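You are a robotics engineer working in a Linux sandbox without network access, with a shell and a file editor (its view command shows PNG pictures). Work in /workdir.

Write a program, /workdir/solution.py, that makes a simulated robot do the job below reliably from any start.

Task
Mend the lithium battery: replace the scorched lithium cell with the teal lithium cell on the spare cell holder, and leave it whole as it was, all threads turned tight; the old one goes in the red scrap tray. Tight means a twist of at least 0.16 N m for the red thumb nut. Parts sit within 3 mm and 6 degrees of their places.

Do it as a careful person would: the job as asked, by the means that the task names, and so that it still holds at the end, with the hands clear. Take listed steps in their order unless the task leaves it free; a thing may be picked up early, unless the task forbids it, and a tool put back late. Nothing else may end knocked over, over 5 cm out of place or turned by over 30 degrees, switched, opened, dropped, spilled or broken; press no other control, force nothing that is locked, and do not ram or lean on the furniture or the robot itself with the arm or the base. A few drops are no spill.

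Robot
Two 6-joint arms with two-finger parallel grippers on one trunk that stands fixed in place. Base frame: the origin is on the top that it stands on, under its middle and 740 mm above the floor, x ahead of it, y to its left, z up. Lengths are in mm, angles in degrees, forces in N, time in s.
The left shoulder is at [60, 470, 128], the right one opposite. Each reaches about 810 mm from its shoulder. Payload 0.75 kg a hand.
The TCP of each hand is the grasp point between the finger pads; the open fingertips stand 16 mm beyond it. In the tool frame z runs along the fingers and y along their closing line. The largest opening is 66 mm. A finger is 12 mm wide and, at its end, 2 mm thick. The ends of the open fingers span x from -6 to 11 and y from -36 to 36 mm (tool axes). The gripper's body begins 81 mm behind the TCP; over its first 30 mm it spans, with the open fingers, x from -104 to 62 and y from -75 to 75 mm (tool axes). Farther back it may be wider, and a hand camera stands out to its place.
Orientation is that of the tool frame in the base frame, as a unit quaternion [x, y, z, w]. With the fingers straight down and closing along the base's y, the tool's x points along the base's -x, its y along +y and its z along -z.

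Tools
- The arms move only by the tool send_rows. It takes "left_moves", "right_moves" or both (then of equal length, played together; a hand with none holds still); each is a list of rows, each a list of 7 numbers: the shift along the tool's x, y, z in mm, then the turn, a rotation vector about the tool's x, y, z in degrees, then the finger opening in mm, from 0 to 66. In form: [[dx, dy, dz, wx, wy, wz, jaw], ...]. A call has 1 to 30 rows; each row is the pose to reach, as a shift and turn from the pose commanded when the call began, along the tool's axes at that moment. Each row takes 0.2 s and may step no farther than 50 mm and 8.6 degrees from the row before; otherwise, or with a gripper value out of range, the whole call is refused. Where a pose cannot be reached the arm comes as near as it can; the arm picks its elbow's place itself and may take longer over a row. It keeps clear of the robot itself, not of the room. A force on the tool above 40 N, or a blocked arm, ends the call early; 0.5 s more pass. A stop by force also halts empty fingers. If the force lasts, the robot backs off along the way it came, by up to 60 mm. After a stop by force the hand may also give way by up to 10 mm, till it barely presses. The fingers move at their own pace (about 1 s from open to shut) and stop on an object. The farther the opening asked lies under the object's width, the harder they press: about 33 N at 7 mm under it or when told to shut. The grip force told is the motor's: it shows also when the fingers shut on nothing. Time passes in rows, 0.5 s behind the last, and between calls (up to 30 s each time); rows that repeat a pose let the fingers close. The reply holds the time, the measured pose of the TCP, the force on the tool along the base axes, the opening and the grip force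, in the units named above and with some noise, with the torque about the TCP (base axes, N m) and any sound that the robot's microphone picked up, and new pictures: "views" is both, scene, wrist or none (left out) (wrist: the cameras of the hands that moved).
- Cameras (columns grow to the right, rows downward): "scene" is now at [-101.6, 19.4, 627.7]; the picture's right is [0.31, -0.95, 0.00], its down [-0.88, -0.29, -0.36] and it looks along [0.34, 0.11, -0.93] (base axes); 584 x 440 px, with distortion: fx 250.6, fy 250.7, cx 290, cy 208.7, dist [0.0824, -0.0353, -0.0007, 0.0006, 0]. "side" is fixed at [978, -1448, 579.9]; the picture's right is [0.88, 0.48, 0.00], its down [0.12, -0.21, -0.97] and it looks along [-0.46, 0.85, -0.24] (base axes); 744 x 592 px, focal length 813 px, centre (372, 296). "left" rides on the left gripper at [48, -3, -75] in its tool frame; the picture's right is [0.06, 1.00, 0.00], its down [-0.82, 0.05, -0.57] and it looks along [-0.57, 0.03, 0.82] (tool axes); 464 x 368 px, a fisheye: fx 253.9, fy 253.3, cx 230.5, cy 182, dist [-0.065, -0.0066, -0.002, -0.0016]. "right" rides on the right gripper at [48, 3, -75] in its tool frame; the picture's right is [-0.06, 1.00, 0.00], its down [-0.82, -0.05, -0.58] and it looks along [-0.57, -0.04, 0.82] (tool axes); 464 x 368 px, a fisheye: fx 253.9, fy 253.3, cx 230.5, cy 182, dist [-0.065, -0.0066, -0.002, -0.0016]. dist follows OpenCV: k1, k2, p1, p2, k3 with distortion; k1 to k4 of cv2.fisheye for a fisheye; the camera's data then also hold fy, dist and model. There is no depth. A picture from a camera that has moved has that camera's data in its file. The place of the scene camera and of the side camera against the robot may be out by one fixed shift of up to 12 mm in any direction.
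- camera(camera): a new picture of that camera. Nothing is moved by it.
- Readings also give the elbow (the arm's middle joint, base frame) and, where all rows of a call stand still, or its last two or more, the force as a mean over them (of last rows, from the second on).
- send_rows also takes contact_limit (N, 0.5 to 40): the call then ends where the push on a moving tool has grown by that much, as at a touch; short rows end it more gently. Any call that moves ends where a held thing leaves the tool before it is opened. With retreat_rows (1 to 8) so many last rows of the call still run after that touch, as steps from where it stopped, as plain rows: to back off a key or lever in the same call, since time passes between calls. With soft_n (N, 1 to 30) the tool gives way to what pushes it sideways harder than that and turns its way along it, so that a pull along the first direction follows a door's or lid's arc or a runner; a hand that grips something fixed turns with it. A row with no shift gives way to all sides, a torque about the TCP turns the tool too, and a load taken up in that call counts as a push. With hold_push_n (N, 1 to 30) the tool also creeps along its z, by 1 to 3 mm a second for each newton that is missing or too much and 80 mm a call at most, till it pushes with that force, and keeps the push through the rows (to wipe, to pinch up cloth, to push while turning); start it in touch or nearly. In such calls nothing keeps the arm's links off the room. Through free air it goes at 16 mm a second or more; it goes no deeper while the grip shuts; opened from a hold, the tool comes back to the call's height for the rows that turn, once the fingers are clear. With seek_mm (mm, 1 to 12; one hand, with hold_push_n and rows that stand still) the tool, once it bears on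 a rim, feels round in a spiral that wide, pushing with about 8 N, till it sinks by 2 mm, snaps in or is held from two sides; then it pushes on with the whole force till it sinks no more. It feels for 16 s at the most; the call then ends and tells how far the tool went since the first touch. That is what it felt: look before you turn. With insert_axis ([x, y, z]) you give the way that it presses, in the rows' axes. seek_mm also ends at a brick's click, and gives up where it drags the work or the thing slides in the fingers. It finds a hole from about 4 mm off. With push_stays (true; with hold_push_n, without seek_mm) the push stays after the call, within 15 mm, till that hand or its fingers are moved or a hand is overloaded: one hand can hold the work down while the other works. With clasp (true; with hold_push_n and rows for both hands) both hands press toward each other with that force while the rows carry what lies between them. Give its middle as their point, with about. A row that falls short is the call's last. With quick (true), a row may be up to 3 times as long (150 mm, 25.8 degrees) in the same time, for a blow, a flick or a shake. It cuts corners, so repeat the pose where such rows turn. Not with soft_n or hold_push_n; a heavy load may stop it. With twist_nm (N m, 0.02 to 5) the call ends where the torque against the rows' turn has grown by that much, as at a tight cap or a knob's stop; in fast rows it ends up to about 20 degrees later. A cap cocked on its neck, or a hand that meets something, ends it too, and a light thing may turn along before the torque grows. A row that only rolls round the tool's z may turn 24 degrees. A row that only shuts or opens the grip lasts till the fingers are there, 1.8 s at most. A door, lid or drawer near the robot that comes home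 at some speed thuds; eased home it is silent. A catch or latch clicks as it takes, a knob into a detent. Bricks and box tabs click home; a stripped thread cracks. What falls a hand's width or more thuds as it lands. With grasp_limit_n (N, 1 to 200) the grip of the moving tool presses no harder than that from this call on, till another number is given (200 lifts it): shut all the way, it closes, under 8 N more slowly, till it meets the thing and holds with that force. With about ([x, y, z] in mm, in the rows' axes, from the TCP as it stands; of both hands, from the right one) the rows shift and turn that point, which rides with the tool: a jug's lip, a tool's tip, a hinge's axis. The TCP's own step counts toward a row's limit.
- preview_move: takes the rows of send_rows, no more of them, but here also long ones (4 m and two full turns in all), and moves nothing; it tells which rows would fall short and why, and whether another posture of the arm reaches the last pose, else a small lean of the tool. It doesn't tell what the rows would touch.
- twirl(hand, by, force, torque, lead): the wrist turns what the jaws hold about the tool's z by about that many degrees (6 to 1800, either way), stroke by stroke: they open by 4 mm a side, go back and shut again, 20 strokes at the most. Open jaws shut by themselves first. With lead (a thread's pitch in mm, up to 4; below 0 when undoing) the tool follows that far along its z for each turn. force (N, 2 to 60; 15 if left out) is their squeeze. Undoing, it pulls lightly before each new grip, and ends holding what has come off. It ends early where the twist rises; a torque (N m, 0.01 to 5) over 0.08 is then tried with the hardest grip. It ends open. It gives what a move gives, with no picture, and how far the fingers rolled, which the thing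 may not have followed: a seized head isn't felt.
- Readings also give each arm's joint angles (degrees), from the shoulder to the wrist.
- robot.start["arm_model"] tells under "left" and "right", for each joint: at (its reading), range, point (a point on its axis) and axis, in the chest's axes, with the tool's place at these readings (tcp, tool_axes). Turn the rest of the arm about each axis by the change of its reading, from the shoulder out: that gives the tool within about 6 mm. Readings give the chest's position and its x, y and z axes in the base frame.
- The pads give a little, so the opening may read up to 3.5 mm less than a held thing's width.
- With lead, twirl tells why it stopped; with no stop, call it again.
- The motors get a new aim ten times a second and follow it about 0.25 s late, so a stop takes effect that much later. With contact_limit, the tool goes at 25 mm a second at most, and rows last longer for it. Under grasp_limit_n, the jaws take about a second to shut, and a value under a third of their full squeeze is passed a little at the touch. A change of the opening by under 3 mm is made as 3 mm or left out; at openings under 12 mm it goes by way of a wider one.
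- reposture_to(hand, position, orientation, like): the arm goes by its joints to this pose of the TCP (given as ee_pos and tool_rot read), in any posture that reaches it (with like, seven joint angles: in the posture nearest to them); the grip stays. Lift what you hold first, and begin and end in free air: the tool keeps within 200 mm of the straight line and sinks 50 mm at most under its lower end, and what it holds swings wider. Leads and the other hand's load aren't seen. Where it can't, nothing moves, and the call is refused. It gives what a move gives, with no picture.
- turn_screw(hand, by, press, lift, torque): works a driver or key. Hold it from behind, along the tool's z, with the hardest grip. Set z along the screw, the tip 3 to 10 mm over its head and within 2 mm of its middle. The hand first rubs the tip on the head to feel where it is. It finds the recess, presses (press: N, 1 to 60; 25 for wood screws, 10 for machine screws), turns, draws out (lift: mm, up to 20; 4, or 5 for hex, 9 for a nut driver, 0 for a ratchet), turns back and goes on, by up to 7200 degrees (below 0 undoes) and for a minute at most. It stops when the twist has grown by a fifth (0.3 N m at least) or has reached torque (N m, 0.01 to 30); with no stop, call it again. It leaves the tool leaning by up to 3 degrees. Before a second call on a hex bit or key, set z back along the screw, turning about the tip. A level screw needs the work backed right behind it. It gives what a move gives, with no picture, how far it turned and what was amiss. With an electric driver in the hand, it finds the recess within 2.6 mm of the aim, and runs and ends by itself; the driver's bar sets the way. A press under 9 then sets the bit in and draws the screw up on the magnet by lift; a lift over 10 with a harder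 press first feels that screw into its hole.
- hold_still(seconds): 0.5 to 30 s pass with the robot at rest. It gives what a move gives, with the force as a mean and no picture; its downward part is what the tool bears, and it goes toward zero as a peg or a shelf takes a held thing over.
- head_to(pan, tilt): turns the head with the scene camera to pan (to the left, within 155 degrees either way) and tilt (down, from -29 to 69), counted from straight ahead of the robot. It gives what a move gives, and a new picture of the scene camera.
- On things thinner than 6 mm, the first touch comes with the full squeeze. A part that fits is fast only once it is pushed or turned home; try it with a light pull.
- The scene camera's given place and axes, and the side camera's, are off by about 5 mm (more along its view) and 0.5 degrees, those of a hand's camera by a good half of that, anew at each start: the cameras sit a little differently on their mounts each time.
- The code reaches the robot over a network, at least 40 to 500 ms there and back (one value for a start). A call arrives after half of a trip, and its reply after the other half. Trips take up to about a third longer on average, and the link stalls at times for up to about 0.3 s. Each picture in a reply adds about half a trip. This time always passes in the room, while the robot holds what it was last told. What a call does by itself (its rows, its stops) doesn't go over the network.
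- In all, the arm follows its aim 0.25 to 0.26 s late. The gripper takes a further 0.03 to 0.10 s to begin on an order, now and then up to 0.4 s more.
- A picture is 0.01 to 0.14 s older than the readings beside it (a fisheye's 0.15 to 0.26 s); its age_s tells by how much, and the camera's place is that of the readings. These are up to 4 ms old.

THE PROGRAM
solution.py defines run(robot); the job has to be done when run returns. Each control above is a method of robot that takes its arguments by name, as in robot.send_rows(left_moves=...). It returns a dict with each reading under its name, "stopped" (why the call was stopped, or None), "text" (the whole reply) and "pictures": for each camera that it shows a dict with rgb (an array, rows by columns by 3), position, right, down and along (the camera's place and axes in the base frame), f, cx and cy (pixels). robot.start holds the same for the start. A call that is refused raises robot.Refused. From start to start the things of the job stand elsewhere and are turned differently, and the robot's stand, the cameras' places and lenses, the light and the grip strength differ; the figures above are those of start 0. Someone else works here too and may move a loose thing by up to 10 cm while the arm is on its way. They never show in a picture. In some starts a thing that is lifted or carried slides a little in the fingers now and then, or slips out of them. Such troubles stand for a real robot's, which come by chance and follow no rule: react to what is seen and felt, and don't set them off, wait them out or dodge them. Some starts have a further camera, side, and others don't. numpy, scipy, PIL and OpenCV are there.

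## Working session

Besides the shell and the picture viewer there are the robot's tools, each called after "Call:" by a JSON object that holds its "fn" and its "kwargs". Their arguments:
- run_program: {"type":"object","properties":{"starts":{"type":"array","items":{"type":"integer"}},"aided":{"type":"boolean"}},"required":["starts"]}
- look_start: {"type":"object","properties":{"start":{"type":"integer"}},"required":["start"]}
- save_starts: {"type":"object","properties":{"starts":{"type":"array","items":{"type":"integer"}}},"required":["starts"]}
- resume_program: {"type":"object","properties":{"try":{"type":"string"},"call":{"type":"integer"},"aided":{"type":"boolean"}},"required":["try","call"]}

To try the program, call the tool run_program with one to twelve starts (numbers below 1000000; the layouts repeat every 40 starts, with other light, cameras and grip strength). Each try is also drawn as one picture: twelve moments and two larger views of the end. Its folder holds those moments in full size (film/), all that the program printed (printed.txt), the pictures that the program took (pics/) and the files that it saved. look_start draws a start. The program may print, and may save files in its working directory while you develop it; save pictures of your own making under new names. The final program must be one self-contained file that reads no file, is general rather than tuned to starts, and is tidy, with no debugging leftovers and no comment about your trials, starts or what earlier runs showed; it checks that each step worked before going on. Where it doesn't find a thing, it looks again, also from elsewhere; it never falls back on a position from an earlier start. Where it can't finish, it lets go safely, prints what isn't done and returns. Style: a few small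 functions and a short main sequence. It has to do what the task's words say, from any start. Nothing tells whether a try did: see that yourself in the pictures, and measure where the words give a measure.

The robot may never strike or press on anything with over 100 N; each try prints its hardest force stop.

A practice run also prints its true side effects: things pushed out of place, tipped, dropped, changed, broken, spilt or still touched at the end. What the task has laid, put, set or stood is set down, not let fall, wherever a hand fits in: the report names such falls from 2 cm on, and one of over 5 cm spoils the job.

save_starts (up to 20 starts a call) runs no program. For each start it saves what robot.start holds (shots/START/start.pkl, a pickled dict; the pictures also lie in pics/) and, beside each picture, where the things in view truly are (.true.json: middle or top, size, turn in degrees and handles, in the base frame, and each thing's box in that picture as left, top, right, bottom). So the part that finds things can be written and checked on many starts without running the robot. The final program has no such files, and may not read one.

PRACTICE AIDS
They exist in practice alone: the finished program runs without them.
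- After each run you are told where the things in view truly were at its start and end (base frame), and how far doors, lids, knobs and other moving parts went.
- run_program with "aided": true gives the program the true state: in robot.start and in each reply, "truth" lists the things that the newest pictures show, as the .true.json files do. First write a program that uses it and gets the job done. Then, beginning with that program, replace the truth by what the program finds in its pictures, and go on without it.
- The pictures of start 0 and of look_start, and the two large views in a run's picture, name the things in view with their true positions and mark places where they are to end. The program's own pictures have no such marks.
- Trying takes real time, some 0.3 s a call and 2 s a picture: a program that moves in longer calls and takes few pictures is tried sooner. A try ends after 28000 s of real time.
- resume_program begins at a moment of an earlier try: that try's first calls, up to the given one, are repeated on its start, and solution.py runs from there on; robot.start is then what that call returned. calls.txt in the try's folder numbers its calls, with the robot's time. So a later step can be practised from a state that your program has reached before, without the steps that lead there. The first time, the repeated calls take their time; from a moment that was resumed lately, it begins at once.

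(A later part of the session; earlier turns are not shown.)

```bash
cd /workdir && wc -l src/*.py && cat src/job.py
```

```text
   258 src/arm.py
    39 src/base0.py
    28 src/bundle.py
    45 src/cam.py
    11 src/exp10.py
    33 src/exp11.py
    45 src/exp12.py
    19 src/exp13.py
    16 src/exp14.py
    37 src/exp15.py
    28 src/exp2.py
    33 src/exp3.py
    12 src/exp4.py
    16 src/exp5.py
    26 src/exp6.py
    18 src/exp7.py
    21 src/exp8.py
    23 src/exp9.py
    20 src/fit0.py
    80 src/fit1.py
    84 src/geo.py
   563 src/job.py
    25 src/kin0.py
    15 src/parts.py
    86 src/rec.py
     1 src/saved.py
    89 src/scene.py
   204 src/vis.py
  1875 total
from arm import *
# ---------------------------------------------------------------- the things of the job

BODY = np.r_[grid([-104, -60, -20, 20, 62], [-75, -38, 0, 38, 75], [-81]), [[62, 0, -62], [62, 0, -140], [62, 0, -200]]]
FINGERS = np.array([(x, side * y, z) for side in (1, -1) for x, y, z in ((2, 2, 16), (2, 14, -10), (2, 40, -45))])
LYING = pose((32.5, 0, 9), (0, -90, 0))
REVERSED = pose((0, 0, 65), (180, 0, 0))
ACROSS = pose((9, 0, 38), (0, 90, 0)) @ DOWN
ASLANT = pose((10.5, 0, 56), (0, 60, 0)) @ DOWN @ flat(yaw=180)
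THREAD_START, OVER_POSTS = 100.3, 114


class Part:
    """A thing with its pose T, which is None while it sits at its seat in the battery.

    Its foot meets guides at the heights of the gates. It is taken at grip above the foot, where it has that width."""

    def __init__(self, name, shape, seat=(0, 0, 0), gates=(), grip=0, width=0, play=18):
        self.name, self.shape, self.seat, self.gates, self.grip, self.width = name, shape, pose(seat), gates, grip, width
        self.T, self.opening, self.round, self.is_cell = None, width + play, shape[0, 0] > 0, shape is CELL
        self.least_match = .3 if self.is_cell else .5

    def lies(self):
        return self.T is not None and self.T[2, 2] < .5

    def look(self, T):
        """Its shape as it shows in a pose: a lying cell is lit along its side, and its ends mirror the bench."""
        if T[2, 2] > .5:
            return self.shape
        return np.array([rod(0, 0, 0, 65, 17.5, 1.35 * self.shape[0, 7:])] + [rod(0, 0, z, z + .1, 15.5, BENCH) for z in (-.1, 65)])

    def grasps(self):
        """Poses of the tool, in the part's frame, in which it can be taken from above."""
        if self.lies():
            return [ACROSS, REVERSED @ ACROSS]
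        return [flat(0, 0, self.grip, yaw) @ DOWN for yaw in range(0, 360, 20 if self.round and self.T is not None else 180)]


class Workplace:
    """Where everything is, and the ways of finding that out."""

    def __init__(self, robot):
        self.robot, self.arms, self.offset = robot, [Arm(robot, side) for side in ('left', 'right')], np.eye(4)
        *self.cells, self.spare = [Part('cell', CELL, (x, 0, 8), (73, 24, 16), 54, 18) for x in (*SOCKETS, 0)]
        self.spare.name = 'spare cell'
        self.hood = Part('hood', HOOD, (0, 0, 60), (104, 68), 32, 41)
        self.layers = [Part('spacer', SPACER, (0, 0, 64), (104, 72), 19, 30),
                       Part('board', BOARD, (0, 0, 73), (104, 81), 25, 18, play=7), self.hood]
        self.nuts = [Part('nut', NUT, (x, 0, 96), (104,), 18.5, 23) for x in (60, -60)]
        self.parts = self.cells + self.layers + self.nuts
        self.battery, self.tray = Part('battery', BASE), Part('tray', TRAY)
        self.restack()

    def stack(self, without=None):
        return np.vstack([BASE] + [shifted(p.shape, p.seat[:3, 3]) for p in self.parts if p.T is None and p is not without])

    def restack(self):
        self.battery.shape = self.stack()

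    def place(self, part):
        return self.battery.T @ part.seat if part.T is None else part.T

    def loose(self):
        """Everything that is known to stand on the bench by itself."""
        things = {self.battery, self.tray, self.spare, *self.parts} - {arm.held for arm in self.arms}
        return [thing for thing in things if thing.T is not None]

    def nearest(self, T):
        return min(self.arms, key=lambda arm: arm.excess(T[:3, 3]))

    def travel(self, arm, goal):
        self.clear_away(arm)
        arm.travel(goal)

    def clear_away(self, but=None):
        for arm in self.arms:
            if arm is not but and norm(gap(arm.home, arm.T)) > 60:
                arm.travel(arm.home)

    def rate(self, arm, goal, roll=0):
        """How good a pose of the tool is: much room round the hand, and the wrist near this roll."""
        q = arm.joints_for(goal)
        if q is None or arm.joints_for(arm.within_reach(raised(goal, 35))) is None:
            return -999
        return min(self.bench.room(apply(goal, BODY)), 30) - abs(q[[3, 5]] - [0, roll]).sum() / 15

    def facing(self, arm, T, height, yaws=range(0, 360, 30)):
        """The place of T, turned by whichever of the yaws suits the hand that high above it."""
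        options = [flat(*T[:2, 3], 0, yaw_of(T) + yaw) for yaw in yaws]
        return max(options, key=lambda option: self.rate(arm, arm.within_reach(raised(option, height) @ DOWN)))

    def look_at(self, arm, T, height, back):
        """A picture from the hand's camera, taken that far back from a place along its x, or as near as can be."""
        eye = arm.within_reach(flat(*T[:2, 3], height, yaw_of(T)) @ pose((48 - back, 0, 0))) @ pose((-48, 0, 0))
        arm.jaw = 0 if arm.held else 66
        self.travel(arm, flat(*eye[:3, 3], bearing(T[:3, 3] - eye[:3, 3])) @ pose((48, 0, 0)) @ DOWN)
        return arm.view()

    def survey(self, pan=0):
        """Maps the bench from the scene camera, with the arms out of its way."""
        self.clear_away()
        view = View(self.robot.head_to(pan=pan, tilt=66)['pictures']['scene'])
        view.T = self.offset @ view.T
        posts = [] if self.battery.T is None else [(POSTS, self.battery.T)]
        self.bench = Bench(view, [(thing.shape, thing.T) for thing in self.loose()] + posts)
        REC.notes.append(('survey', len(REC.log) - 1, view.T, [(thing.shape, thing.T) for thing in self.loose()]))  #DEV
        return view

    def guesses(self, view, thing, allowed=True):
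        """Score and likeliest pose in a picture for each way in which a thing can rest."""
        allowed = allowed & (self.bench.space[..., 25] > 0)
        for other in self.loose():
            if other is not thing:
                allowed &= covered(apply(other.T, corners(other.shape))) == 0
        rests = ((np.eye(4), 45), (LYING, 12)) if thing.is_cell else ((np.eye(4), 16),)
        return [find(view, thing.shape, rest, ring, allowed) for rest, ring in rests]

    def sightings(self, thing):
        """Where the scene camera takes a thing to be, likeliest pose first, for each turn of the head."""
        for pan in (0, 35, -35):
            view = self.survey(pan)
            guesses = sorted(self.guesses(view, thing), key=lambda guess: -guess[0])
            print('scene', thing.name, [(round(float(s), 2), T[:3, 3]) for s, T in guesses])  #DEV
            if guesses[0][0] > (.15 if thing.round else .5):
                yield [T if thing.round else view.settle(thing.shape, T, 24, 90)[1] for _, T in guesses]

    def confirm(self, thing, near, hints=()):
        """Looks for a thing round a place with a hand's camera, and notes its pose if it is there."""
        arm = self.nearest(near)
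        REC.tag = 'confirm ' + thing.name  #DEV
        view = self.look_at(arm, self.facing(arm, near, 230), 230, 65)
        guesses = [(score, T) for score, T in self.guesses(view, thing, norm(MAP - near[:2, 3]) < 130) if score > .35]
        guesses += [(.3, T) for T in hints if T[2, 2] > .5]
        fits = [(score, *self.settle(arm, view, thing, T, 25)) for score, T in guesses]
        print('   confirm', thing.name, [(round(float(s), 2), round(float(m), 2), T[:3, 3]) for s, m, T in fits], REC.brief(thing.name, near))  #DEV
        fits = [(score + match, T) for score, match, T in fits if match > thing.least_match]
        if fits:
            T = best(fits)[1]
            turned = not thing.round and T[:3, 0] @ (T if thing is self.tray else self.place(thing))[:3, 0] < 0
            thing.T = T @ flat(yaw=180 * turned)
            self.restack()
        return bool(fits)

    def search(self, thing):
        """Finds a thing anywhere on the bench: from the head first, then by going over it with the hands."""
        if any(self.confirm(thing, hints[0], hints) for hints in self.sightings(thing)):
            return
        last = (self.battery.T if thing.T is None else thing.T)[:2, 3]
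        places = [place for place in grid(range(0, 400, 110), range(-330, 331, 165)) if self.bench.room(np.array([[*place, 200]])) > 90]
        if not any(self.confirm(thing, flat(*place)) for place in [last] + sorted(places, key=lambda place: norm(place - last))):
            raise Trouble('the %s is nowhere to be seen' % thing.name, thing)

    def settle(self, arm, view, thing, guess, reach):
        """Match and pose of a thing near the guess in a picture of the hand's camera."""
        shape, others = thing.look(guess), [(arm.held.shape, arm.T @ arm.hold)] if arm.held else []
        lies = guess[2, 2] < .5
        turn, rise = reach / 2 if lies or not thing.round else 0, .01 if lies or thing is self.battery else 2
        fits = [view.settle(shape, guess, reach * share, turn * share, others, rise) for share in (.25, 1)]
        if thing is self.hood or thing is self.battery and self.hood.T is None:
            fits += [view.settle(shape, best(fits)[1] @ flat(slot), 0, turn, others, rise) for slot in (7, -7)]
        REC.notes.append(('fit', len(REC.log) - 1, shape, guess, best(fits)[1], reach, turn, others, best(fits)[0]))  #DEV
        return best(fits)

    def sight(self, arm, part, reach):
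        """Corrects the pose of a part, or of the battery that it sits in, from the hand's camera."""
        thing = self.battery if part.T is None else part
        REC.tag = 'sight %s %d' % (part.name, reach)  #DEV
        match, T = self.settle(arm, arm.view(), thing, thing.T, reach)
        print('  ', REC.tag, thing.name, gap(T, thing.T)[[0, 1, 2, 5]], '%.2f' % match)  #DEV
        if match < thing.least_match:
            raise Trouble('the %s is not where it was' % thing.name, thing)
        thing.T = T

    def check_hold(self, arm):
        """Measures how the held part sits in the fingers; tells whether that could be seen."""
        def fit(slide):
            tool = arm.T @ to_pose(slide)
            return view.fit(part.look(guess), tool @ arm.hold, tool, 3, 1, [5, 2, 4, 2, 5, 2], [(self.battery.shape, self.battery.T)])

        REC.tag = 'hold ' + arm.held.name  #DEV
        part, view, guess = arm.held, arm.view(), arm.T @ arm.hold
        match, T = fit(np.zeros(6))
        if match < .55:
            slid = best(map(fit, grid([-6, 0, 6], [0], span(12, 6), [0], span(15, 15), [0])))
            print('   slid %.2f %.2f' % (match, slid[0]), to_vector(inv(guess) @ slid[1]))  #DEV
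            match, T = best([(match, T), (slid[0] - .1, slid[1])])
        before, after = (view.pixels(apply(inv(view.T) @ P, corners(part.shape))) for P in (guess, T))
        print('  ', REC.tag, to_vector(inv(guess) @ T), 'z %.1f' % (inv(arm.T) @ T)[2, 3], '%.2f' % match, arm.width, 'px %.1f' % norm(after - before).max(), REC.off(part, T))  #DEV
        REC.notes.append(('hold', len(REC.log) - 1, part.look(guess), guess, T, [(self.battery.shape, self.battery.T)], match))  #DEV
        if match > .45 and norm(after - before).max() > 1.2:
            arm.hold = inv(arm.T) @ T
        return match > .45

    def find_plus_end(self, arm):
        """Tells by its pale ring whether the near end of a cell held across is the plus end, and notes which is."""
        REC.tag = 'ends'  #DEV
        view, near = arm.view(), arm.hold if arm.hold[0, 2] > 0 else arm.hold @ REVERSED
        ring = view.sample(view.pixels(apply(inv(arm.mount) @ near, grid([0], [-5.7, 5.7], 65 + span(2, .25)))))
        redness = tint(ring)[:, 0].reshape(2, -1).max(1).min() - np.median(tint(view.image[view.mask > 0])[:, 0])
        print('   redness %.2f' % redness)  #DEV
        arm.hold = near if redness > .03 else near @ REVERSED

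    def check_seat(self, arm, part):
        """Makes sure that a part sits in its place in the battery."""
        self.sight(arm, part, 6)
        REC.tag = 'seat ' + part.name  #DEV
        view, seat, others = arm.view(), self.place(part), [(self.stack(without=part), self.battery.T)]
        starts = [raised(seat, height) for height in (0, 7, 14)]
        match, T = best(view.fit(part.shape, start, start, 3, 0, [3, 3, 3, 1, 2, 2], others) for start in starts)
        print('  ', REC.tag, to_vector(inv(seat) @ T), '%.2f' % match, REC.off(part, T))  #DEV
        REC.notes.append(('hold', len(REC.log) - 1, part.shape, seat, T, others, match))  #DEV
        if match < .5 or norm(gap(T, seat)[:3]) > 3:
            raise Trouble('the %s does not sit in its place' % part.name)

    def calibrate(self, arm, doubt):
        """Learns an arm's errors by looking at the battery from several sides."""
        arm.find_mount()
        guess, sights, shape, slack = self.battery.T, [], self.battery.shape, [30, 30, 10, 4, 4, 8]
        heading = yaw_of(self.facing(arm, guess, 200, (0, 180)))
        for swing, height, back in ((0, 206, 67), (0, 161, 57), (60, 196, 37), (-60, 196, 37), (0, 246, 105)):
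            REC.tag = 'cal'  #DEV
            view = self.look_at(arm, flat(*self.battery.T[:3, 3], heading + swing), height, back)
            T = view.fit(shape, self.battery.T, raised(self.battery.T, 100), *((12, 4) if sights else (45, 10)), slack)[1]
            if not sights:
                tilted = [T @ pose((0, 0, 100), tilt) @ pose((0, 0, -100)) for tilt in grid(span(4.5, 4.5), span(4.5, 4.5), [0])]
                T = best(view.fit(shape, T, raised(T, 100), 3, 1, slack) for T in tilted)[1]
            match, T = view.fit(shape, T, T, 0, 0, slack)
            print('   cal', to_vector(inv(self.battery.T) @ T), '%.2f' % match)  #DEV
            sights.append((arm.q, inv(view.T) @ T, view.weight))
            if match < .5:
                raise Trouble('the battery is not where it was')
            self.battery.T, miss = arm.calibrate(sights, guess, doubt)
        print(arm.side, arm.errors, '%.2f' % miss)  #DEV
        if miss > 1.2:
            raise Trouble('the views of the battery do not agree')

    def prepare(self):
        """Finds the battery, brings the arms and the scene camera to agree on it, and finds the tray and the spare."""
        self.battery.T = self.spot_battery()
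        for arm, doubt in zip(sorted(self.arms, key=lambda arm: arm.excess(self.battery.T[:3, 3])), (20, 2)):
            self.calibrate(arm, doubt)
        self.offset = pose(self.battery.T[:3, 3] - self.spot_battery()[:3, 3]) @ self.offset
        print('offset', self.offset[:3, 3])  #DEV
        if norm(self.offset[:3, 3]) > 30:
            self.offset = np.eye(4)
            raise Trouble('the battery is not where it was')
        self.search(self.tray)
< truncated lines 278-293 >
...)
        options = grid(MAP[::3, 0, 0], span(400, 12), [0])
        for arm in arms:
            options = options[(arm.excess(options + [0, 0, 90]) < 0) & (norm(options[:, :2] - arm.shoulder) > 230)]
        yaws, away = np.arange(0, 360, 20), options[:, :2] - arms[0].shoulder
        room = np.stack([self.bench.room(options[:, None] + apply(flat(yaw=yaw), points)) for yaw in yaws], 1)
        score = np.minimum(room, 26) - abs(wrap(yaws + yaw_of(rest @ grasps[0]) - bearing(away)[:, None])) / 40
        score -= (norm(options - self.battery.T[:3, 3]) + norm(away))[:, None] / 60
        for i, j in zip(*np.unravel_index(np.argsort(-score, None)[:1500], score.shape)):
            T = flat(*options[i], yaws[j]) @ rest
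            if room[i, j] > 6 and all(arms[0].joints_for(T @ grasp, 12) is not None for grasp in grasps):
                print('   spot', part.name, options[i], yaws[j], room[i, j])  #DEV
                return T
        raise Trouble('there is no room to put the %s down' % part.name)

    def approach(self, arm, part, grasps):
        """Brings the open fingers round a part."""
        def goal(above=0):
            return raised(self.place(part), above) @ grasp

        places = [self.place(part)] + [self.battery.T @ part.seat] * (part in self.layers)
        grasp, arm.jaw = max(grasps, key=lambda grasp: sum(self.rate(arm, T @ grasp) for T in places)), 66
        self.travel(arm, goal() @ pose((25, 0, 0)))
        self.sight(arm, part, 25)
        arm.jaw = part.opening
        arm.move(arm.within_reach(goal(32)), 2.5)
        self.sight(arm, part, 5)
        arm.move(goal(14), 1.5, 12)
        arm.move(goal(), 1.5, 8)

    def take(self, arm, part, grasps=None):
        """Closes the fingers on a part and draws it straight up, off its guides."""
        self.approach(arm, part, grasps or part.grasps())
        T = self.unscrew(arm, part) if part in self.nuts and part.T is None else self.place(part)
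        arm.grip(0)
        if abs(arm.width - part.width) > 5:
            raise Trouble('the fingers have missed the %s' % part.name, None if part.T is None else part)
        seated, start = part.T is None, arm.T
        part.T, arm.held, arm.hold = T, part, inv(arm.T) @ T
        self.restack()
        if seated and part is self.hood:
            # The board can cling to the hood's sleeves; it comes loose slowly and has to do so on the posts.
            arm.step(raised(start, 12), 6)
            arm.rest(25, 25)
        arm.step(raised(start, part.gates[0] + 8 - part.seat[2, 3] if seated else 25), 6)
        self.check_hold(arm)

    def bring(self, part, target):
        """Gets a part into a hand that reaches the target too, by way of the bench if need be; gives that arm."""
        if part is self.spare and part.lies():
            self.stand_up(part)
        places = np.array([self.place(part)[:3, 3] + [0, 0, part.grip + (80 if part.T is None else 30)], target])
        arm = min(self.arms, key=lambda arm: arm.excess(places).max())
        if arm.excess(places).max() > 0:
            giver, arm = sorted(self.arms, key=lambda arm: arm.excess(places[0]))
            self.survey()
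            self.take(giver, part)
            self.park(giver, arm)
        self.take(arm, part)
        return arm

    def let_go(self, arm, part, T):
        part.T, arm.held = T, None
        self.restack()
        arm.grip(part.opening)
        arm.step(arm.within_reach(raised(arm.T, 32)), 10)

    def set_down(self, arm, T):
        self.travel(arm, T @ inv(arm.hold))
        arm.move(raised(T, 20) @ inv(arm.hold), 4)
        self.check_hold(arm)
        arm.move(raised(T, 6) @ inv(arm.hold), 2.5, 8)
        arm.step(raised(T, -1) @ inv(arm.hold), 3)
        self.let_go(arm, arm.held, T)

    def park(self, *arms):
        """Sets down what the first of the arms holds, where all of them reach it."""
        arm, part = arms[0], arms[0].held
        self.set_down(arm, self.spot(arms, part, LYING if abs(arm.hold[2, 2]) < .3 else np.eye(4), [inv(arm.hold)]))
        self.sight(arm, part, 8)

    def stand_up(self, cell):
        """Lays a lying cell where the slanted hand gets at its plus end, and stands it on the other."""
        arm = self.nearest(cell.T)
        self.survey()
        self.take(arm, cell)
        self.find_plus_end(arm)
        self.set_down(arm, self.spot([arm], cell, LYING, [ASLANT, inv(arm.hold)]))
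        self.take(arm, cell, [ASLANT])
        self.park(arm)

    def lower(self, arm, seat, bottom):
        """Lowers the held part past its gates to the bottom; tells whether it got there."""
        def goal(height):
            return raised(seat, height - arm.held.seat[2, 3]) @ inv(arm.hold)

        def height():
            return -gap(goal(0), arm.T)[2]

        for gate in arm.held.gates:
            if height() > gate + 4:
                arm.move(goal(gate + 4), .8, 6)
            before = to_vector(inv(seat) @ arm.T @ arm.hold)[:2]  #DEV
            aim = max(gate - 9, bottom - 1)
            for _ in range(3):
                free = arm.step(goal(aim), 2)
                print('   gate', gate, before, to_vector(inv(seat) @ arm.T @ arm.hold)[[0, 1, 5]], 'at %.1f' % height(), REC.z(arm))  #DEV
                if not free or height() < (gate + aim) / 2 - .5:
                    break
            if height() > (gate + aim) / 2:
                return False
        self.check_hold(arm)
        return height() < bottom + 4.5

    def feel_hood(self, arm):
        """Measures how far down the held nut reaches by touching the hood below it."""
        start, ray, top = arm.T, arm.hold[:3, 3] - arm.mount[:3, 3], arm.held.seat[2, 3]
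        for height, stride in ((4, 6), (-3.5, 2)):
            arm.step(raised(start, top + height - (start @ arm.hold)[2, 3]), stride)
        print('   feel %.1f' % ((arm.T @ arm.hold)[2, 3] - top))  #DEV
        arm.hold = pose(ray / ray[2] * ((arm.T @ arm.hold)[2, 3] + .3 - top)) @ arm.hold
        arm.step(start, 6)

    def insert(self, arm, bottom):
        """Brings the held part over the battery and down its guides until its foot is at the bottom."""
        def above(aside=(0, 0, 0)):
            return arm.within_reach(self.battery.T @ pose(aside) @ raised(part.seat, OVER_POSTS - part.seat[2, 3]) @ inv(arm.hold))

        part, is_nut = arm.held, arm.held in self.nuts
        asides = [(0, side * 3.5 * part.shape[0, 5], 0) for side in (1, -1)]
        if part.round:
            seats = [flat(*part.seat[:3, 3], yaw - yaw_of(inv(arm.hold))) for yaw in range(0, 360, 20 if is_nut else 180)]
            part.seat = max(seats, key=lambda seat: self.rate(arm, self.battery.T @ seat @ inv(arm.hold), -120 * is_nut))
            asides = [(-part.seat[0, 3] / 2 if is_nut else -30 * (part.seat @ inv(arm.hold))[0, 0], 0, 0)]
        aside = max(asides, key=lambda aside: self.rate(arm, above(aside)))
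        self.travel(arm, above(aside))
        self.sight(arm, self.battery, 25)
        for nudge in ((0, 0), (0, 0), (0, 0), (1.2, 0), (-1.2, 0), (0, 1.2), (0, -1.2)):
            arm.move(above(aside), 3)
            self.sight(arm, self.battery, 6)
            if not self.check_hold(arm) or abs(gap(above(), arm.T)[3:5]).max() > 25:
                raise Trouble('the %s has shifted in the fingers' % part.name)
            if is_nut:
                self.feel_hood(arm)
            arm.move(above(), 2)
            if self.lower(arm, self.battery.T @ part.seat @ flat(*nudge), bottom):
                return
            arm.step(arm.within_reach(raised(arm.T, OVER_POSTS - (arm.T @ arm.hold)[2, 3])), 6)
        raise Trouble('the %s does not go into its place' % part.name)

    def stroke(self, arm, nut, T, sense, pace=23.5, **options):
        """Winds the open hand back, centres it on the nut at T and turns that; gives its new pose and the angle."""
        arm.roll(-sense * arm.leeway(-sense), nut.opening, views='wrist')
        REC.tag = 'stroke'  #DEV
        match, seen = best(arm.view().settle(NUT, T, reach, 0) for reach in (3, 8))
        if match < .45:
            raise Trouble('the nut is not between the fingers', self.battery)
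        print('   off', gap(seen, T)[:3], end='')  #DEV
        T = flat(*(seen if norm(gap(seen, T)[:2]) > 2.5 else T)[:2, 3], seen[2, 3], yaw_of(arm.T))
        self.battery.T = flat(*gap(T, self.place(nut))[:2]) @ self.battery.T
        if norm(gap(raised(T, nut.grip), arm.T)[:3]) > 2:
            arm.move(raised(T, nut.grip) @ DOWN, 1.3)
        start = arm.q[5]
        arm.roll(sense * arm.leeway(sense), 0, pace, **options)
        print(' stroke %.0f z %.1f m %.2f w %.1f' % (arm.q[5] - start, T[2, 3], match, arm.width), '%.2f' % arm.twist(), REC.nut(T))  #DEV
        return flat(*T[:3, 3], yaw_of(arm.T)), abs(arm.q[5] - start)

    def unscrew(self, arm, nut):
        """Turns a nut until it has risen off its thread; gives its pose."""
        T, total, rises = self.place(nut), 0, []
        while total < 4500:
            T, angle = self.stroke(arm, nut, T, -1)
            total += max(angle, 90)
            rises.append(T[2, 3] - nut.seat[2, 3])
            if total > 2200 and rises[-1] > (2.8 if rises[-1] - rises[-3] > .5 else 1.5):
                return T
        raise Trouble('the nut does not come off')

    def screw_on(self, arm, nut):
        """Starts the held nut on its thread and turns it until the twist, less the drag of the wrist, is tight."""
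        arm.roll(arm.leeway(1), 0, twist_nm=.2)
        T, arm.held, nut.T, drags = flat(*(arm.T @ arm.hold)[:3, 3]), None, None, []
        self.restack()
        for _ in range(14):
            T = self.stroke(arm, nut, T, 1, 15, twist_nm=.15)[0]
            if not arm.reply['stopped']:
                drags.append(arm.twist())
            elif drags and arm.tighten(np.median(drags)) and T[2, 3] - self.battery.T[2, 3] < THREAD_START - 2:
                return
        raise Trouble('the nut does not come tight')

    # ------------------------------------------------------------ steps

    def remove(self, part):
        if part.T is None:
            arm = self.nearest(self.place(part))
            self.survey()
            self.take(arm, part)
            self.park(arm)

    def pick_out(self):
        """Finds the scorched cell in the opened battery."""
        arm = self.nearest(self.battery.T)
        view, greens = self.look_at(arm, self.facing(arm, self.battery.T, 150, (90, -90)), 150, 93), []
        match, T = self.settle(arm, view, self.battery, self.battery.T, 25)
        for cell in self.cells:
            pixels = view.pixels(apply(inv(view.T) @ T @ cell.seat, grid([-3, 0, 3], [0], [25, 35, 45])))
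            greens.append(-np.median(tint(view.sample(pixels))[:, 0]))
        print('greens', np.array(greens), '%.2f' % match)  #DEV
        if match < .33 or np.sort(greens)[1] - min(greens) < .3:
            raise Trouble('no cell looks scorched', self.battery)
        self.old = self.cells[int(np.argmin(greens))]
        self.old.name, self.old.shape, self.spare.seat = 'scorched cell', SCORCHED, self.old.seat
        self.parts.insert(0, self.spare)
        self.restack()

    def look_into_tray(self, arm):
        """Corrects the pose of the tray; tells whether something lies in it."""
        view = self.look_at(arm, self.facing(arm, self.tray.T, 190), 190, 45)
        self.sight(arm, self.tray, 30)
        pixels = view.pixels(apply(inv(view.T) @ self.tray.T, grid(span(54, 3), span(39, 3), [8])))
        print('   tray', np.mean((view.sample(pixels, likeness(view, RED))[:, 0] < .5) & view.shows(pixels)))  #DEV
        return np.mean((view.sample(pixels, likeness(view, RED))[:, 0] < .5) & view.shows(pixels)) > .04

    def scrap(self):
        """Lays the scorched cell into the tray."""
        if self.old in self.loose() and self.look_into_tray(self.nearest(self.tray.T)):
            return
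        arm = self.bring(self.old, self.tray.T[:3, 3] + [0, 0, 84])
        self.look_into_tray(arm)
        rest = raised(LYING, 4) if abs(arm.hold[2, 2]) < .3 else pose((25, 0, 12), (0, -55, 0))
        poses = [self.tray.T @ flat(yaw=yaw) @ rest for yaw in range(0, 360, 20)]
        self.set_down(arm, max(poses, key=lambda T: self.rate(arm, T @ inv(arm.hold))))
        if not self.look_into_tray(arm):
            raise Trouble('the scorched cell is not in the tray', self.old)

    def refit(self, part):
        arm = self.bring(part, apply(self.battery.T, [*part.seat[:2, 3], OVER_POSTS + min(part.grip, 28)]))
        self.insert(arm, THREAD_START if part in self.nuts else part.seat[2, 3])
        if part in self.nuts:
            self.screw_on(arm, part)
        self.let_go(arm, part, None)
        self.check_seat(arm, part)

    def recover(self, lost):
        """Frees and lifts the hands, and looks for what has gone astray."""
        for arm in self.arms:
            if arm.held and arm.held is lost:
                lost.T, arm.held = arm.T @ arm.hold, None
                if norm(gap(self.battery.T @ lost.seat, lost.T)[:2]) < 5:
                    lost.T, lost = None, None
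                self.restack()
            if not arm.held and arm.T[2, 3] < 200:
                arm.grip(min(arm.width + 18, 66))
                arm.step(arm.within_reach(raised(arm.T, 45)), 10)
        self.free_hands()
        if lost:
            self.search(lost)

    def attempt(self, step, *arguments):
        """Does a step, trying again from the state that a failure leaves; tells whether it worked."""
        trouble = None
        for _ in range(5):
            try:
                if trouble:
                    self.recover(trouble.thing)
                step(*arguments)
                return True
            except Trouble as error:
                print('Trouble:', error)
                print('   at call', REC.base + len(REC.log) - 1, 't=%.0f' % REC.last['time'])  #DEV
                trouble = error
        return False

    def free_hands(self):
        """Sets down whatever is held, and takes the hands away."""
        for arm in self.arms:
            if arm.held:
                self.survey()
                self.park(arm)
        self.clear_away()


def steps(job):
    outside_in = job.nuts + job.layers[::-1]
    return ([('find the things', job.prepare)]
            + [('take off the ' + part.name, job.remove, part) for part in outside_in]
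            + [('find the scorched cell', job.pick_out), ('put it into the tray', job.scrap)]
            + [('fit the ' + part.name, job.refit, part) for part in [job.spare] + outside_in[::-1]])


def run(robot):
    job = Job(robot)
    job, first = restore(robot, job)  #DEV
    todo = steps(job)
    todo = todo[first:]; count = len(steps(job))  #DEV
    while todo and job.attempt(*todo[0][1:]):
        todo.pop(0)
        state(job, count - len(todo), todo[0][0] if todo else 'end')  #DEV
    job.attempt(job.free_hands)
    print('Not done: ' + ', '.join(step[0] for step in todo) if todo else 'The battery is mended.')
```

```bash
cd /workdir && cat src/arm.py
```

```text
from scene import *
# ---------------------------------------------------------------- the arms

JOINTS, CLEARANCE, TIGHT = [0, 1, 3, 4, 5, 6], 130, .16
MOUNT = {'left': pose((47.6, -2.8, -75.3), (-28.07, -26.44, 83.62)),
         'right': pose((47.5, 2.75, -75.3), (-26.86, -28.52, 90.2))}
FRICTION = np.array([.12, .9, .35, .1, .12, .12])
FINGER_EDGES = np.array([[[-12.8, 0, -50.6], [-2.07, 0, 13.2]], [[-.15, 0, 16.15], [6.5, 0, 16.15]],
                         [[8.32, 3.6, 14.6], [14.46, 9.81, -10]]])
FINGER_RIM = np.array([[-18, 0, -70], [-2.5, -1, 17], [9, -1, 18], [9, 4, 18], [15, 11, -7], [18, 32, -25], [22, 60, -50]])
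DOWN = pose(turn=(0, 180, 0))


class Trouble(Exception):
    """A step that did not work, with the thing that has to be looked for, if any."""

    def __init__(self, message, thing=None):
        super().__init__(message)
        self.thing = thing


class Arm:
    """An arm whose joint errors are learnt from its camera and whose friction is learnt from its readings."""

    def __init__(self, robot, side):
        self.robot, self.side, self.jaw, self.held = robot, side, 66, None
        model, chest = robot.start['arm_model'][side], np.array(robot.start['chest position'])
        self.zero, self.limits, points, axes = (np.array(model[key])[JOINTS] for key in ('at', 'range', 'point', 'axis'))
        self.tool = frame(model['tcp'] + chest, Rotation.from_matrix(np.transpose(model['tool_axes'])).as_matrix())
        self.signs = np.sign([axes[0, 2], 1, 1, 1, 1, axes[5] @ self.tool[:3, 2]])
        self.points, self.axes, self.zero = points + chest, unit(axes) * self.signs[:, None], self.zero * self.signs
        self.limits = np.sort(self.limits * self.signs[:, None])
        self.limits[3], self.limits[4, 0] = (-55, 55), 15
        self.errors, self.mount = np.zeros(8), MOUNT[side]
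        self.shoulder = self.points[0, :2]
        self.home = flat(230, .8 * self.shoulder[1], 330, -20 * np.sign(self.shoulder[1])) @ DOWN
        self.sag, self.doubt = np.zeros(6), 4
        self.read(robot.start)
        self.command = self.nominal(self.q)

    def chain(self, q):
        """The tool's pose at these true joint angles and its rates of change with them."""
        T, axes, points = np.eye(4), [], []
        for axis, point, angle in zip(self.axes, self.points, q - self.zero):
            axes.append(T[:3, :3] @ axis)
            points.append(apply(T, point))
            turn = pose(turn=axis * angle)
            T = T @ frame(point - apply(turn, point), turn[:3, :3])
        T = T @ self.tool
        return T, np.c_[np.radians(np.cross(axes, T[:3, 3] - points)), axes].T

    def nominal(self, q):
        return self.chain(q)[0]

    def bend(self, q, errors):
        """How far the joints truly are from their readings: offsets, and give under the arm's weight."""
        lever = self.chain(q)[1][2, 1:3] - [-7, -5]
        return errors[:6] + np.r_[0, errors[6:] * lever, 0, 0, 0]

    def actual(self, q, errors=None):
        return self.nominal(q + self.bend(q, self.errors if errors is None else errors))

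    def solve(self, goal, q, bent=True):
        for _ in range(25):
            T, rates = self.chain(q + bent * self.bend(q, self.errors))
            miss = gap(goal, T)
            if abs(miss).max() < .01:
                return q
            step = np.linalg.solve(rates.T @ rates + 1e-4 * np.eye(6), rates.T @ miss)
            q = q + step * min(1, 25 / abs(step).max())
        return None

    def joints_for(self, goal, margin=8):
        """Joint angles, elbow up and clear of their limits, for a pose of the tool; None if out of reach."""
        q = np.array([bearing(goal[:2, 3] - self.shoulder), 0, 90, 0, 90, 0])
        q[5] = to_vector(inv(self.nominal(q)) @ goal)[5]
        q = self.solve(goal, q)
        if q is not None:
            q[5] = wrap(q[5])
            if (q > self.limits[:, 0] + margin).all() and (q < self.limits[:, 1] - margin).all():
                return q
        return None

    def excess(self, place):
        """How far a place lies beyond the reach of the upright hand."""
        return norm(place[..., :2] - self.shoulder) - np.sqrt(600 ** 2 - (place[..., 2] + 72) ** 2)

    def within_reach(self, goal):
        away = goal[:2, 3] - self.shoulder
        return pose((*unit(away) * (max(200 - norm(away), 0) - max(self.excess(goal[:3, 3]), 0)), 0)) @ goal

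    def read(self, reply):
        side = self.side
        told = frame(reply[side + '_ee_pos'], Rotation.from_quat(reply[side + '_tool_rot']).as_matrix())
        angles = np.array(reply[side + '_joint angles'])[JOINTS] * self.signs
        T, rates = self.chain(angles)
        trust = np.array([1, 1, 1, .5, .5, .5])
        self.q = angles + np.linalg.lstsq(np.r_[rates * trust[:, None], np.eye(6) * .5], np.r_[gap(told, T) * trust, np.zeros(6)], rcond=None)[0]
        self.T, self.width, self.reply = self.actual(self.q), reply[side + '_width'], reply
        return reply

    def send(self, aims, **options):
        """Sends joint aims as rows, in as many steps and calls as they need."""
        poses = [self.command]
        for aim in aims:
            last = poses[-1]
            v = to_vector(inv(last) @ self.nominal(aim))
            count = int(max(norm(v[:3]) / 45, norm(v[3:]) / 8.3)) + 1
            poses += [last @ to_pose(v * (i + 1) / count) for i in range(count)]
        for first in range(1, len(poses), 20):
            if not self.rows([to_vector(inv(self.command) @ T) for T in poses[first:first + 20]], **options):
                return False
        return True

    def path(self, goal, q1, stride):
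        """Joint angles along the straight line to the goal, bent round the mast and the shoulder."""
        count = int(max(norm(goal[:3, 3] - self.T[:3, 3]) / stride, abs(q1 - self.q).max() / 7.5)) + 1
        places, angles = np.linspace(self.T[:3, 3], goal[:3, 3], count + 1), np.linspace(self.q, q1, count + 1)
        for middle, radius in ((0, 170), (self.shoulder, 220)):
            away = places[:, :2] - middle
            places[:, :2] += unit(away) * np.maximum(min(radius, *norm(away[[0, -1]])) - norm(away), 0)[:, None]
        way = [self.solve(frame(place, self.actual(q)[:3, :3]), q) for place, q in zip(places[1:-1], angles[1:-1])]
        return [q for q in way if q is not None] + [q1]

    def step(self, goal, stride=12, **options):
        """One straight move: each joint is led by its friction and then left at rest."""
        q1 = self.joints_for(goal, 1)
        if q1 is None:
            raise Trouble('the %s arm cannot reach %s' % (self.side, goal[:3, 3].round()))
        if abs(q1 - self.q)[1] < .3:
            q1 = self.spare_shoulder(q1)
        way = np.array([self.q] + self.path(goal, q1, stride))
        lead = np.clip(np.diff(way, axis=0) * (len(way) - 1) / .15, -1, 1) * FRICTION
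        led = way[1:] + lead
        if not self.send(np.array([way[0] + lead[0], *led, led[-1], q1]) + self.sag, **options):
            return False
        REC.notes.append(('step', len(REC.log) - 1, self.side, way[0], q1, self.q, self.sag.copy(), gap(goal, self.T)))  #DEV
        self.sag = self.sag + self.doubt / (self.doubt + 1) * np.clip(q1 - self.q, -1.5, 1.5)
        self.doubt = self.doubt / (self.doubt + 1) + .1 + norm(q1 - way[0]) / 30
        return True

    def spare_shoulder(self, q):
        """Angles for the same place that leave the shoulder, the stickiest joint, where it is."""
        rates = self.chain(q)[1] * np.array([[1], [1], [1], [.3], [.3], [.3]])
        back = self.q[1] - q[1]
        return q + np.insert(np.linalg.lstsq(np.delete(rates, 1, 1), -rates[:, 1] * back, rcond=None)[0], 1, back)

    def rows(self, rows, **options):
        """Sends rows of shift and turn with the present opening; tells whether they ran to their end."""
        self.read(self.robot.send_rows(**{self.side + '_moves': [[*map(float, row), float(self.jaw)] for row in rows]}, **options))
        whole = not self.reply['stopped'] and 'out of reach' not in self.reply['text']
        if whole:
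            self.command = self.command @ to_pose(np.array(rows[-1], float))
        else:
            print('   STOP', str(self.reply['stopped'])[:120], [l for l in self.reply['text'].split('\n') if 'out of reach' in l])  #DEV
            self.command, self.doubt = self.nominal(self.q), 2
        if self.held and self.width < self.held.width - 6:
            raise Trouble('the %s has slipped out of the fingers' % self.held.name, self.held)
        return whole

    def roll(self, angle, jaw, pace=23.5, **options):
        """Sets the fingers, then turns the wrist alone; above 0 is clockwise from above."""
        first, self.jaw = [0] * (jaw != self.jaw), jaw
        turns = np.linspace(0, angle, int(abs(angle) / pace) + 2)[1:29]
        return self.rows([[0, 0, 0, 0, 0, turn] for turn in [*first, *turns, turns[-1]]], **options)

    def leeway(self, sense):
        """How far the wrist can turn on in that sense."""
        told = self.reply.get(self.side + " joints allow a turn about the tool's z of", (360, 360))
        return max(0, min(160 - sense * self.q[5], abs(told[int(sense < 0)]) - 5))

    def twist(self):
        """The torque of the wrist's motor, in N m."""
        return -self.nominal(self.q)[:3, 2] @ self.reply[self.side + '_moment']

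    def tighten(self, drag):
        """Turns what is gripped on in small steps; tells whether the twist beyond the drag got well over TIGHT."""
        twists = [0, 0]
        while sorted(twists)[-2] < 1.5 * TIGHT and len(twists) < 12 and self.leeway(1) > 8:
            self.roll(7, 0)
            twists.append(self.twist() - drag)
        print('   tighten drag %.2f' % drag, np.array(twists[2:]) * 100)  #DEV
        return sorted(twists)[-2] > 1.25 * TIGHT

    def move(self, goal, within=4, stride=30):
        """Goes to the goal and corrects until the tool is that near."""
        for allowance in (0, 0, 0, 0, 0, 2.5):
            if not self.step(goal, stride):
                break
            if norm(gap(goal, self.T) * [1, 1, .6, .7, .7, 1]) < within + allowance:
                return
        raise Trouble('the %s hand does not get to %s' % (self.side, goal[:3, 3].round()))

    def travel(self, goal):
        """Goes over everything on the bench, and ends upright above the goal."""
        def over(T):
            height, outward = max(T[2, 3], CLEARANCE + (self.held.grip if self.held else 20)), bearing(T[:2, 3] - self.shoulder)
            return self.within_reach(flat(*T[:2, 3], height, outward + np.clip(wrap(yaw_of(T) - outward), -163, 163)) @ DOWN)

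        if over(self.T)[2, 3] > self.T[2, 3] + 15:
            self.step(over(self.T), 30)
        self.move(over(goal), 12, 40)

    def grip(self, jaw, **options):
        self.jaw = jaw
        self.rows(np.zeros((1, 6)), **options)

    def rest(self, *spells):
        for seconds in spells:
            self.read(self.robot.hold_still(seconds=seconds))

    def view(self):
        """A picture of the hand's camera, with the fingers masked."""
        if self.side not in self.reply['pictures'] or self.reply is self.robot.start:
            self.grip(self.jaw, views='wrist')
        view = View(self.reply['pictures'][self.side], self.T @ self.mount)
        rim = np.linspace(FINGER_RIM[:-1], FINGER_RIM[1:], 6, axis=1).reshape(-1, 3) + [0, self.width / 2, 0]
        for side in (1, -1):
            pixels = view.pixels(apply(inv(self.mount), rim * [1, side, 1]))
            corners = [[230 + side * 400, pixels[-1, 1]], [230 + side * 400, 500], [pixels[0, 0], 500]]
            cv2.fillPoly(view.mask, [np.r_[pixels, corners].astype(np.int32)], 0)
        REC.notes.append(('view', len(REC.log) - 1, self.side, REC.tag, view.T, self.T, self.mount, view.mask))  #DEV
        return view

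    def find_mount(self):
        """Places the camera on the hand by the outline of the open fingers."""
        self.grip(66, views='wrist')
        view = self.view()
        points = np.linspace(FINGER_EDGES[:, 0], FINGER_EDGES[:, 1], 24, axis=1).reshape(-1, 3) + [0, 33, 0]
        directions = np.repeat(unit(FINGER_EDGES[:, 1] - FINGER_EDGES[:, 0]), 24, 0)
        edges = np.r_[points, points * [1, -1, 1]], np.r_[directions, directions * [-1, 1, -1]], np.full((144, 3), -.577)
        prior = inv(MOUNT[self.side])
        T = view.search(edges, prior @ np.array([pose(v) for v in grid(span(8, 1), span(6, 1), span(9, 3))]), 1.5)
        camera = MOUNT[self.side][:3, 3]
        edges = (edges[0] - camera, *edges[1:])
        T, match, _ = view.refine(lambda T: edges, prior @ pose(camera), [6, 6, 8, .6, .6, .6], T @ pose(camera), (4, 3, 2, 1.5))
        print('mount', self.side, gap(pose(camera) @ inv(T), MOUNT[self.side]), '%.2f' % match)  #DEV
        if match < .4:
            raise Trouble('the %s camera does not show its fingers clearly' % self.side)
        self.mount = self.first_mount = pose(camera) @ inv(T)

    def calibrate(self, sights, guess, doubt):
        """Finds the joint errors from sights (joint angles, pose in the camera, weight) of a thing near the guess."""
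        floor = np.diag([.3, .3, .4, .15, .15, .1]) ** 2
        roots = [np.linalg.cholesky(np.linalg.inv(np.linalg.inv(w + 1e-3 * np.eye(6)) + floor)).T for _, _, w in sights]
        spread = [1, 1.5, 1.5, 2, 3, 2, .1, .1, .3, .3, .3, .7, .7, .7, doubt, doubt, doubt]

        def miss(x):
            thing, mount = guess @ flat(x[14], x[15], 0, x[16]), to_pose(x[8:14]) @ self.first_mount
            misses = [root @ to_vector(inv(self.actual(q, x[:8]) @ mount @ T) @ thing) for (q, T, _), root in zip(sights, roots)]
            return np.concatenate(misses + [x / spread])

        x = least_squares(miss, np.r_[self.errors, np.zeros(9)], loss='soft_l1', f_scale=2, max_nfev=30).x
        self.errors, self.mount = x[:8], to_pose(x[8:14]) @ self.first_mount
        self.T = self.actual(self.q)
        return guess @ flat(x[14], x[15], 0, x[16]), np.sqrt(np.mean(miss(x) ** 2))
```

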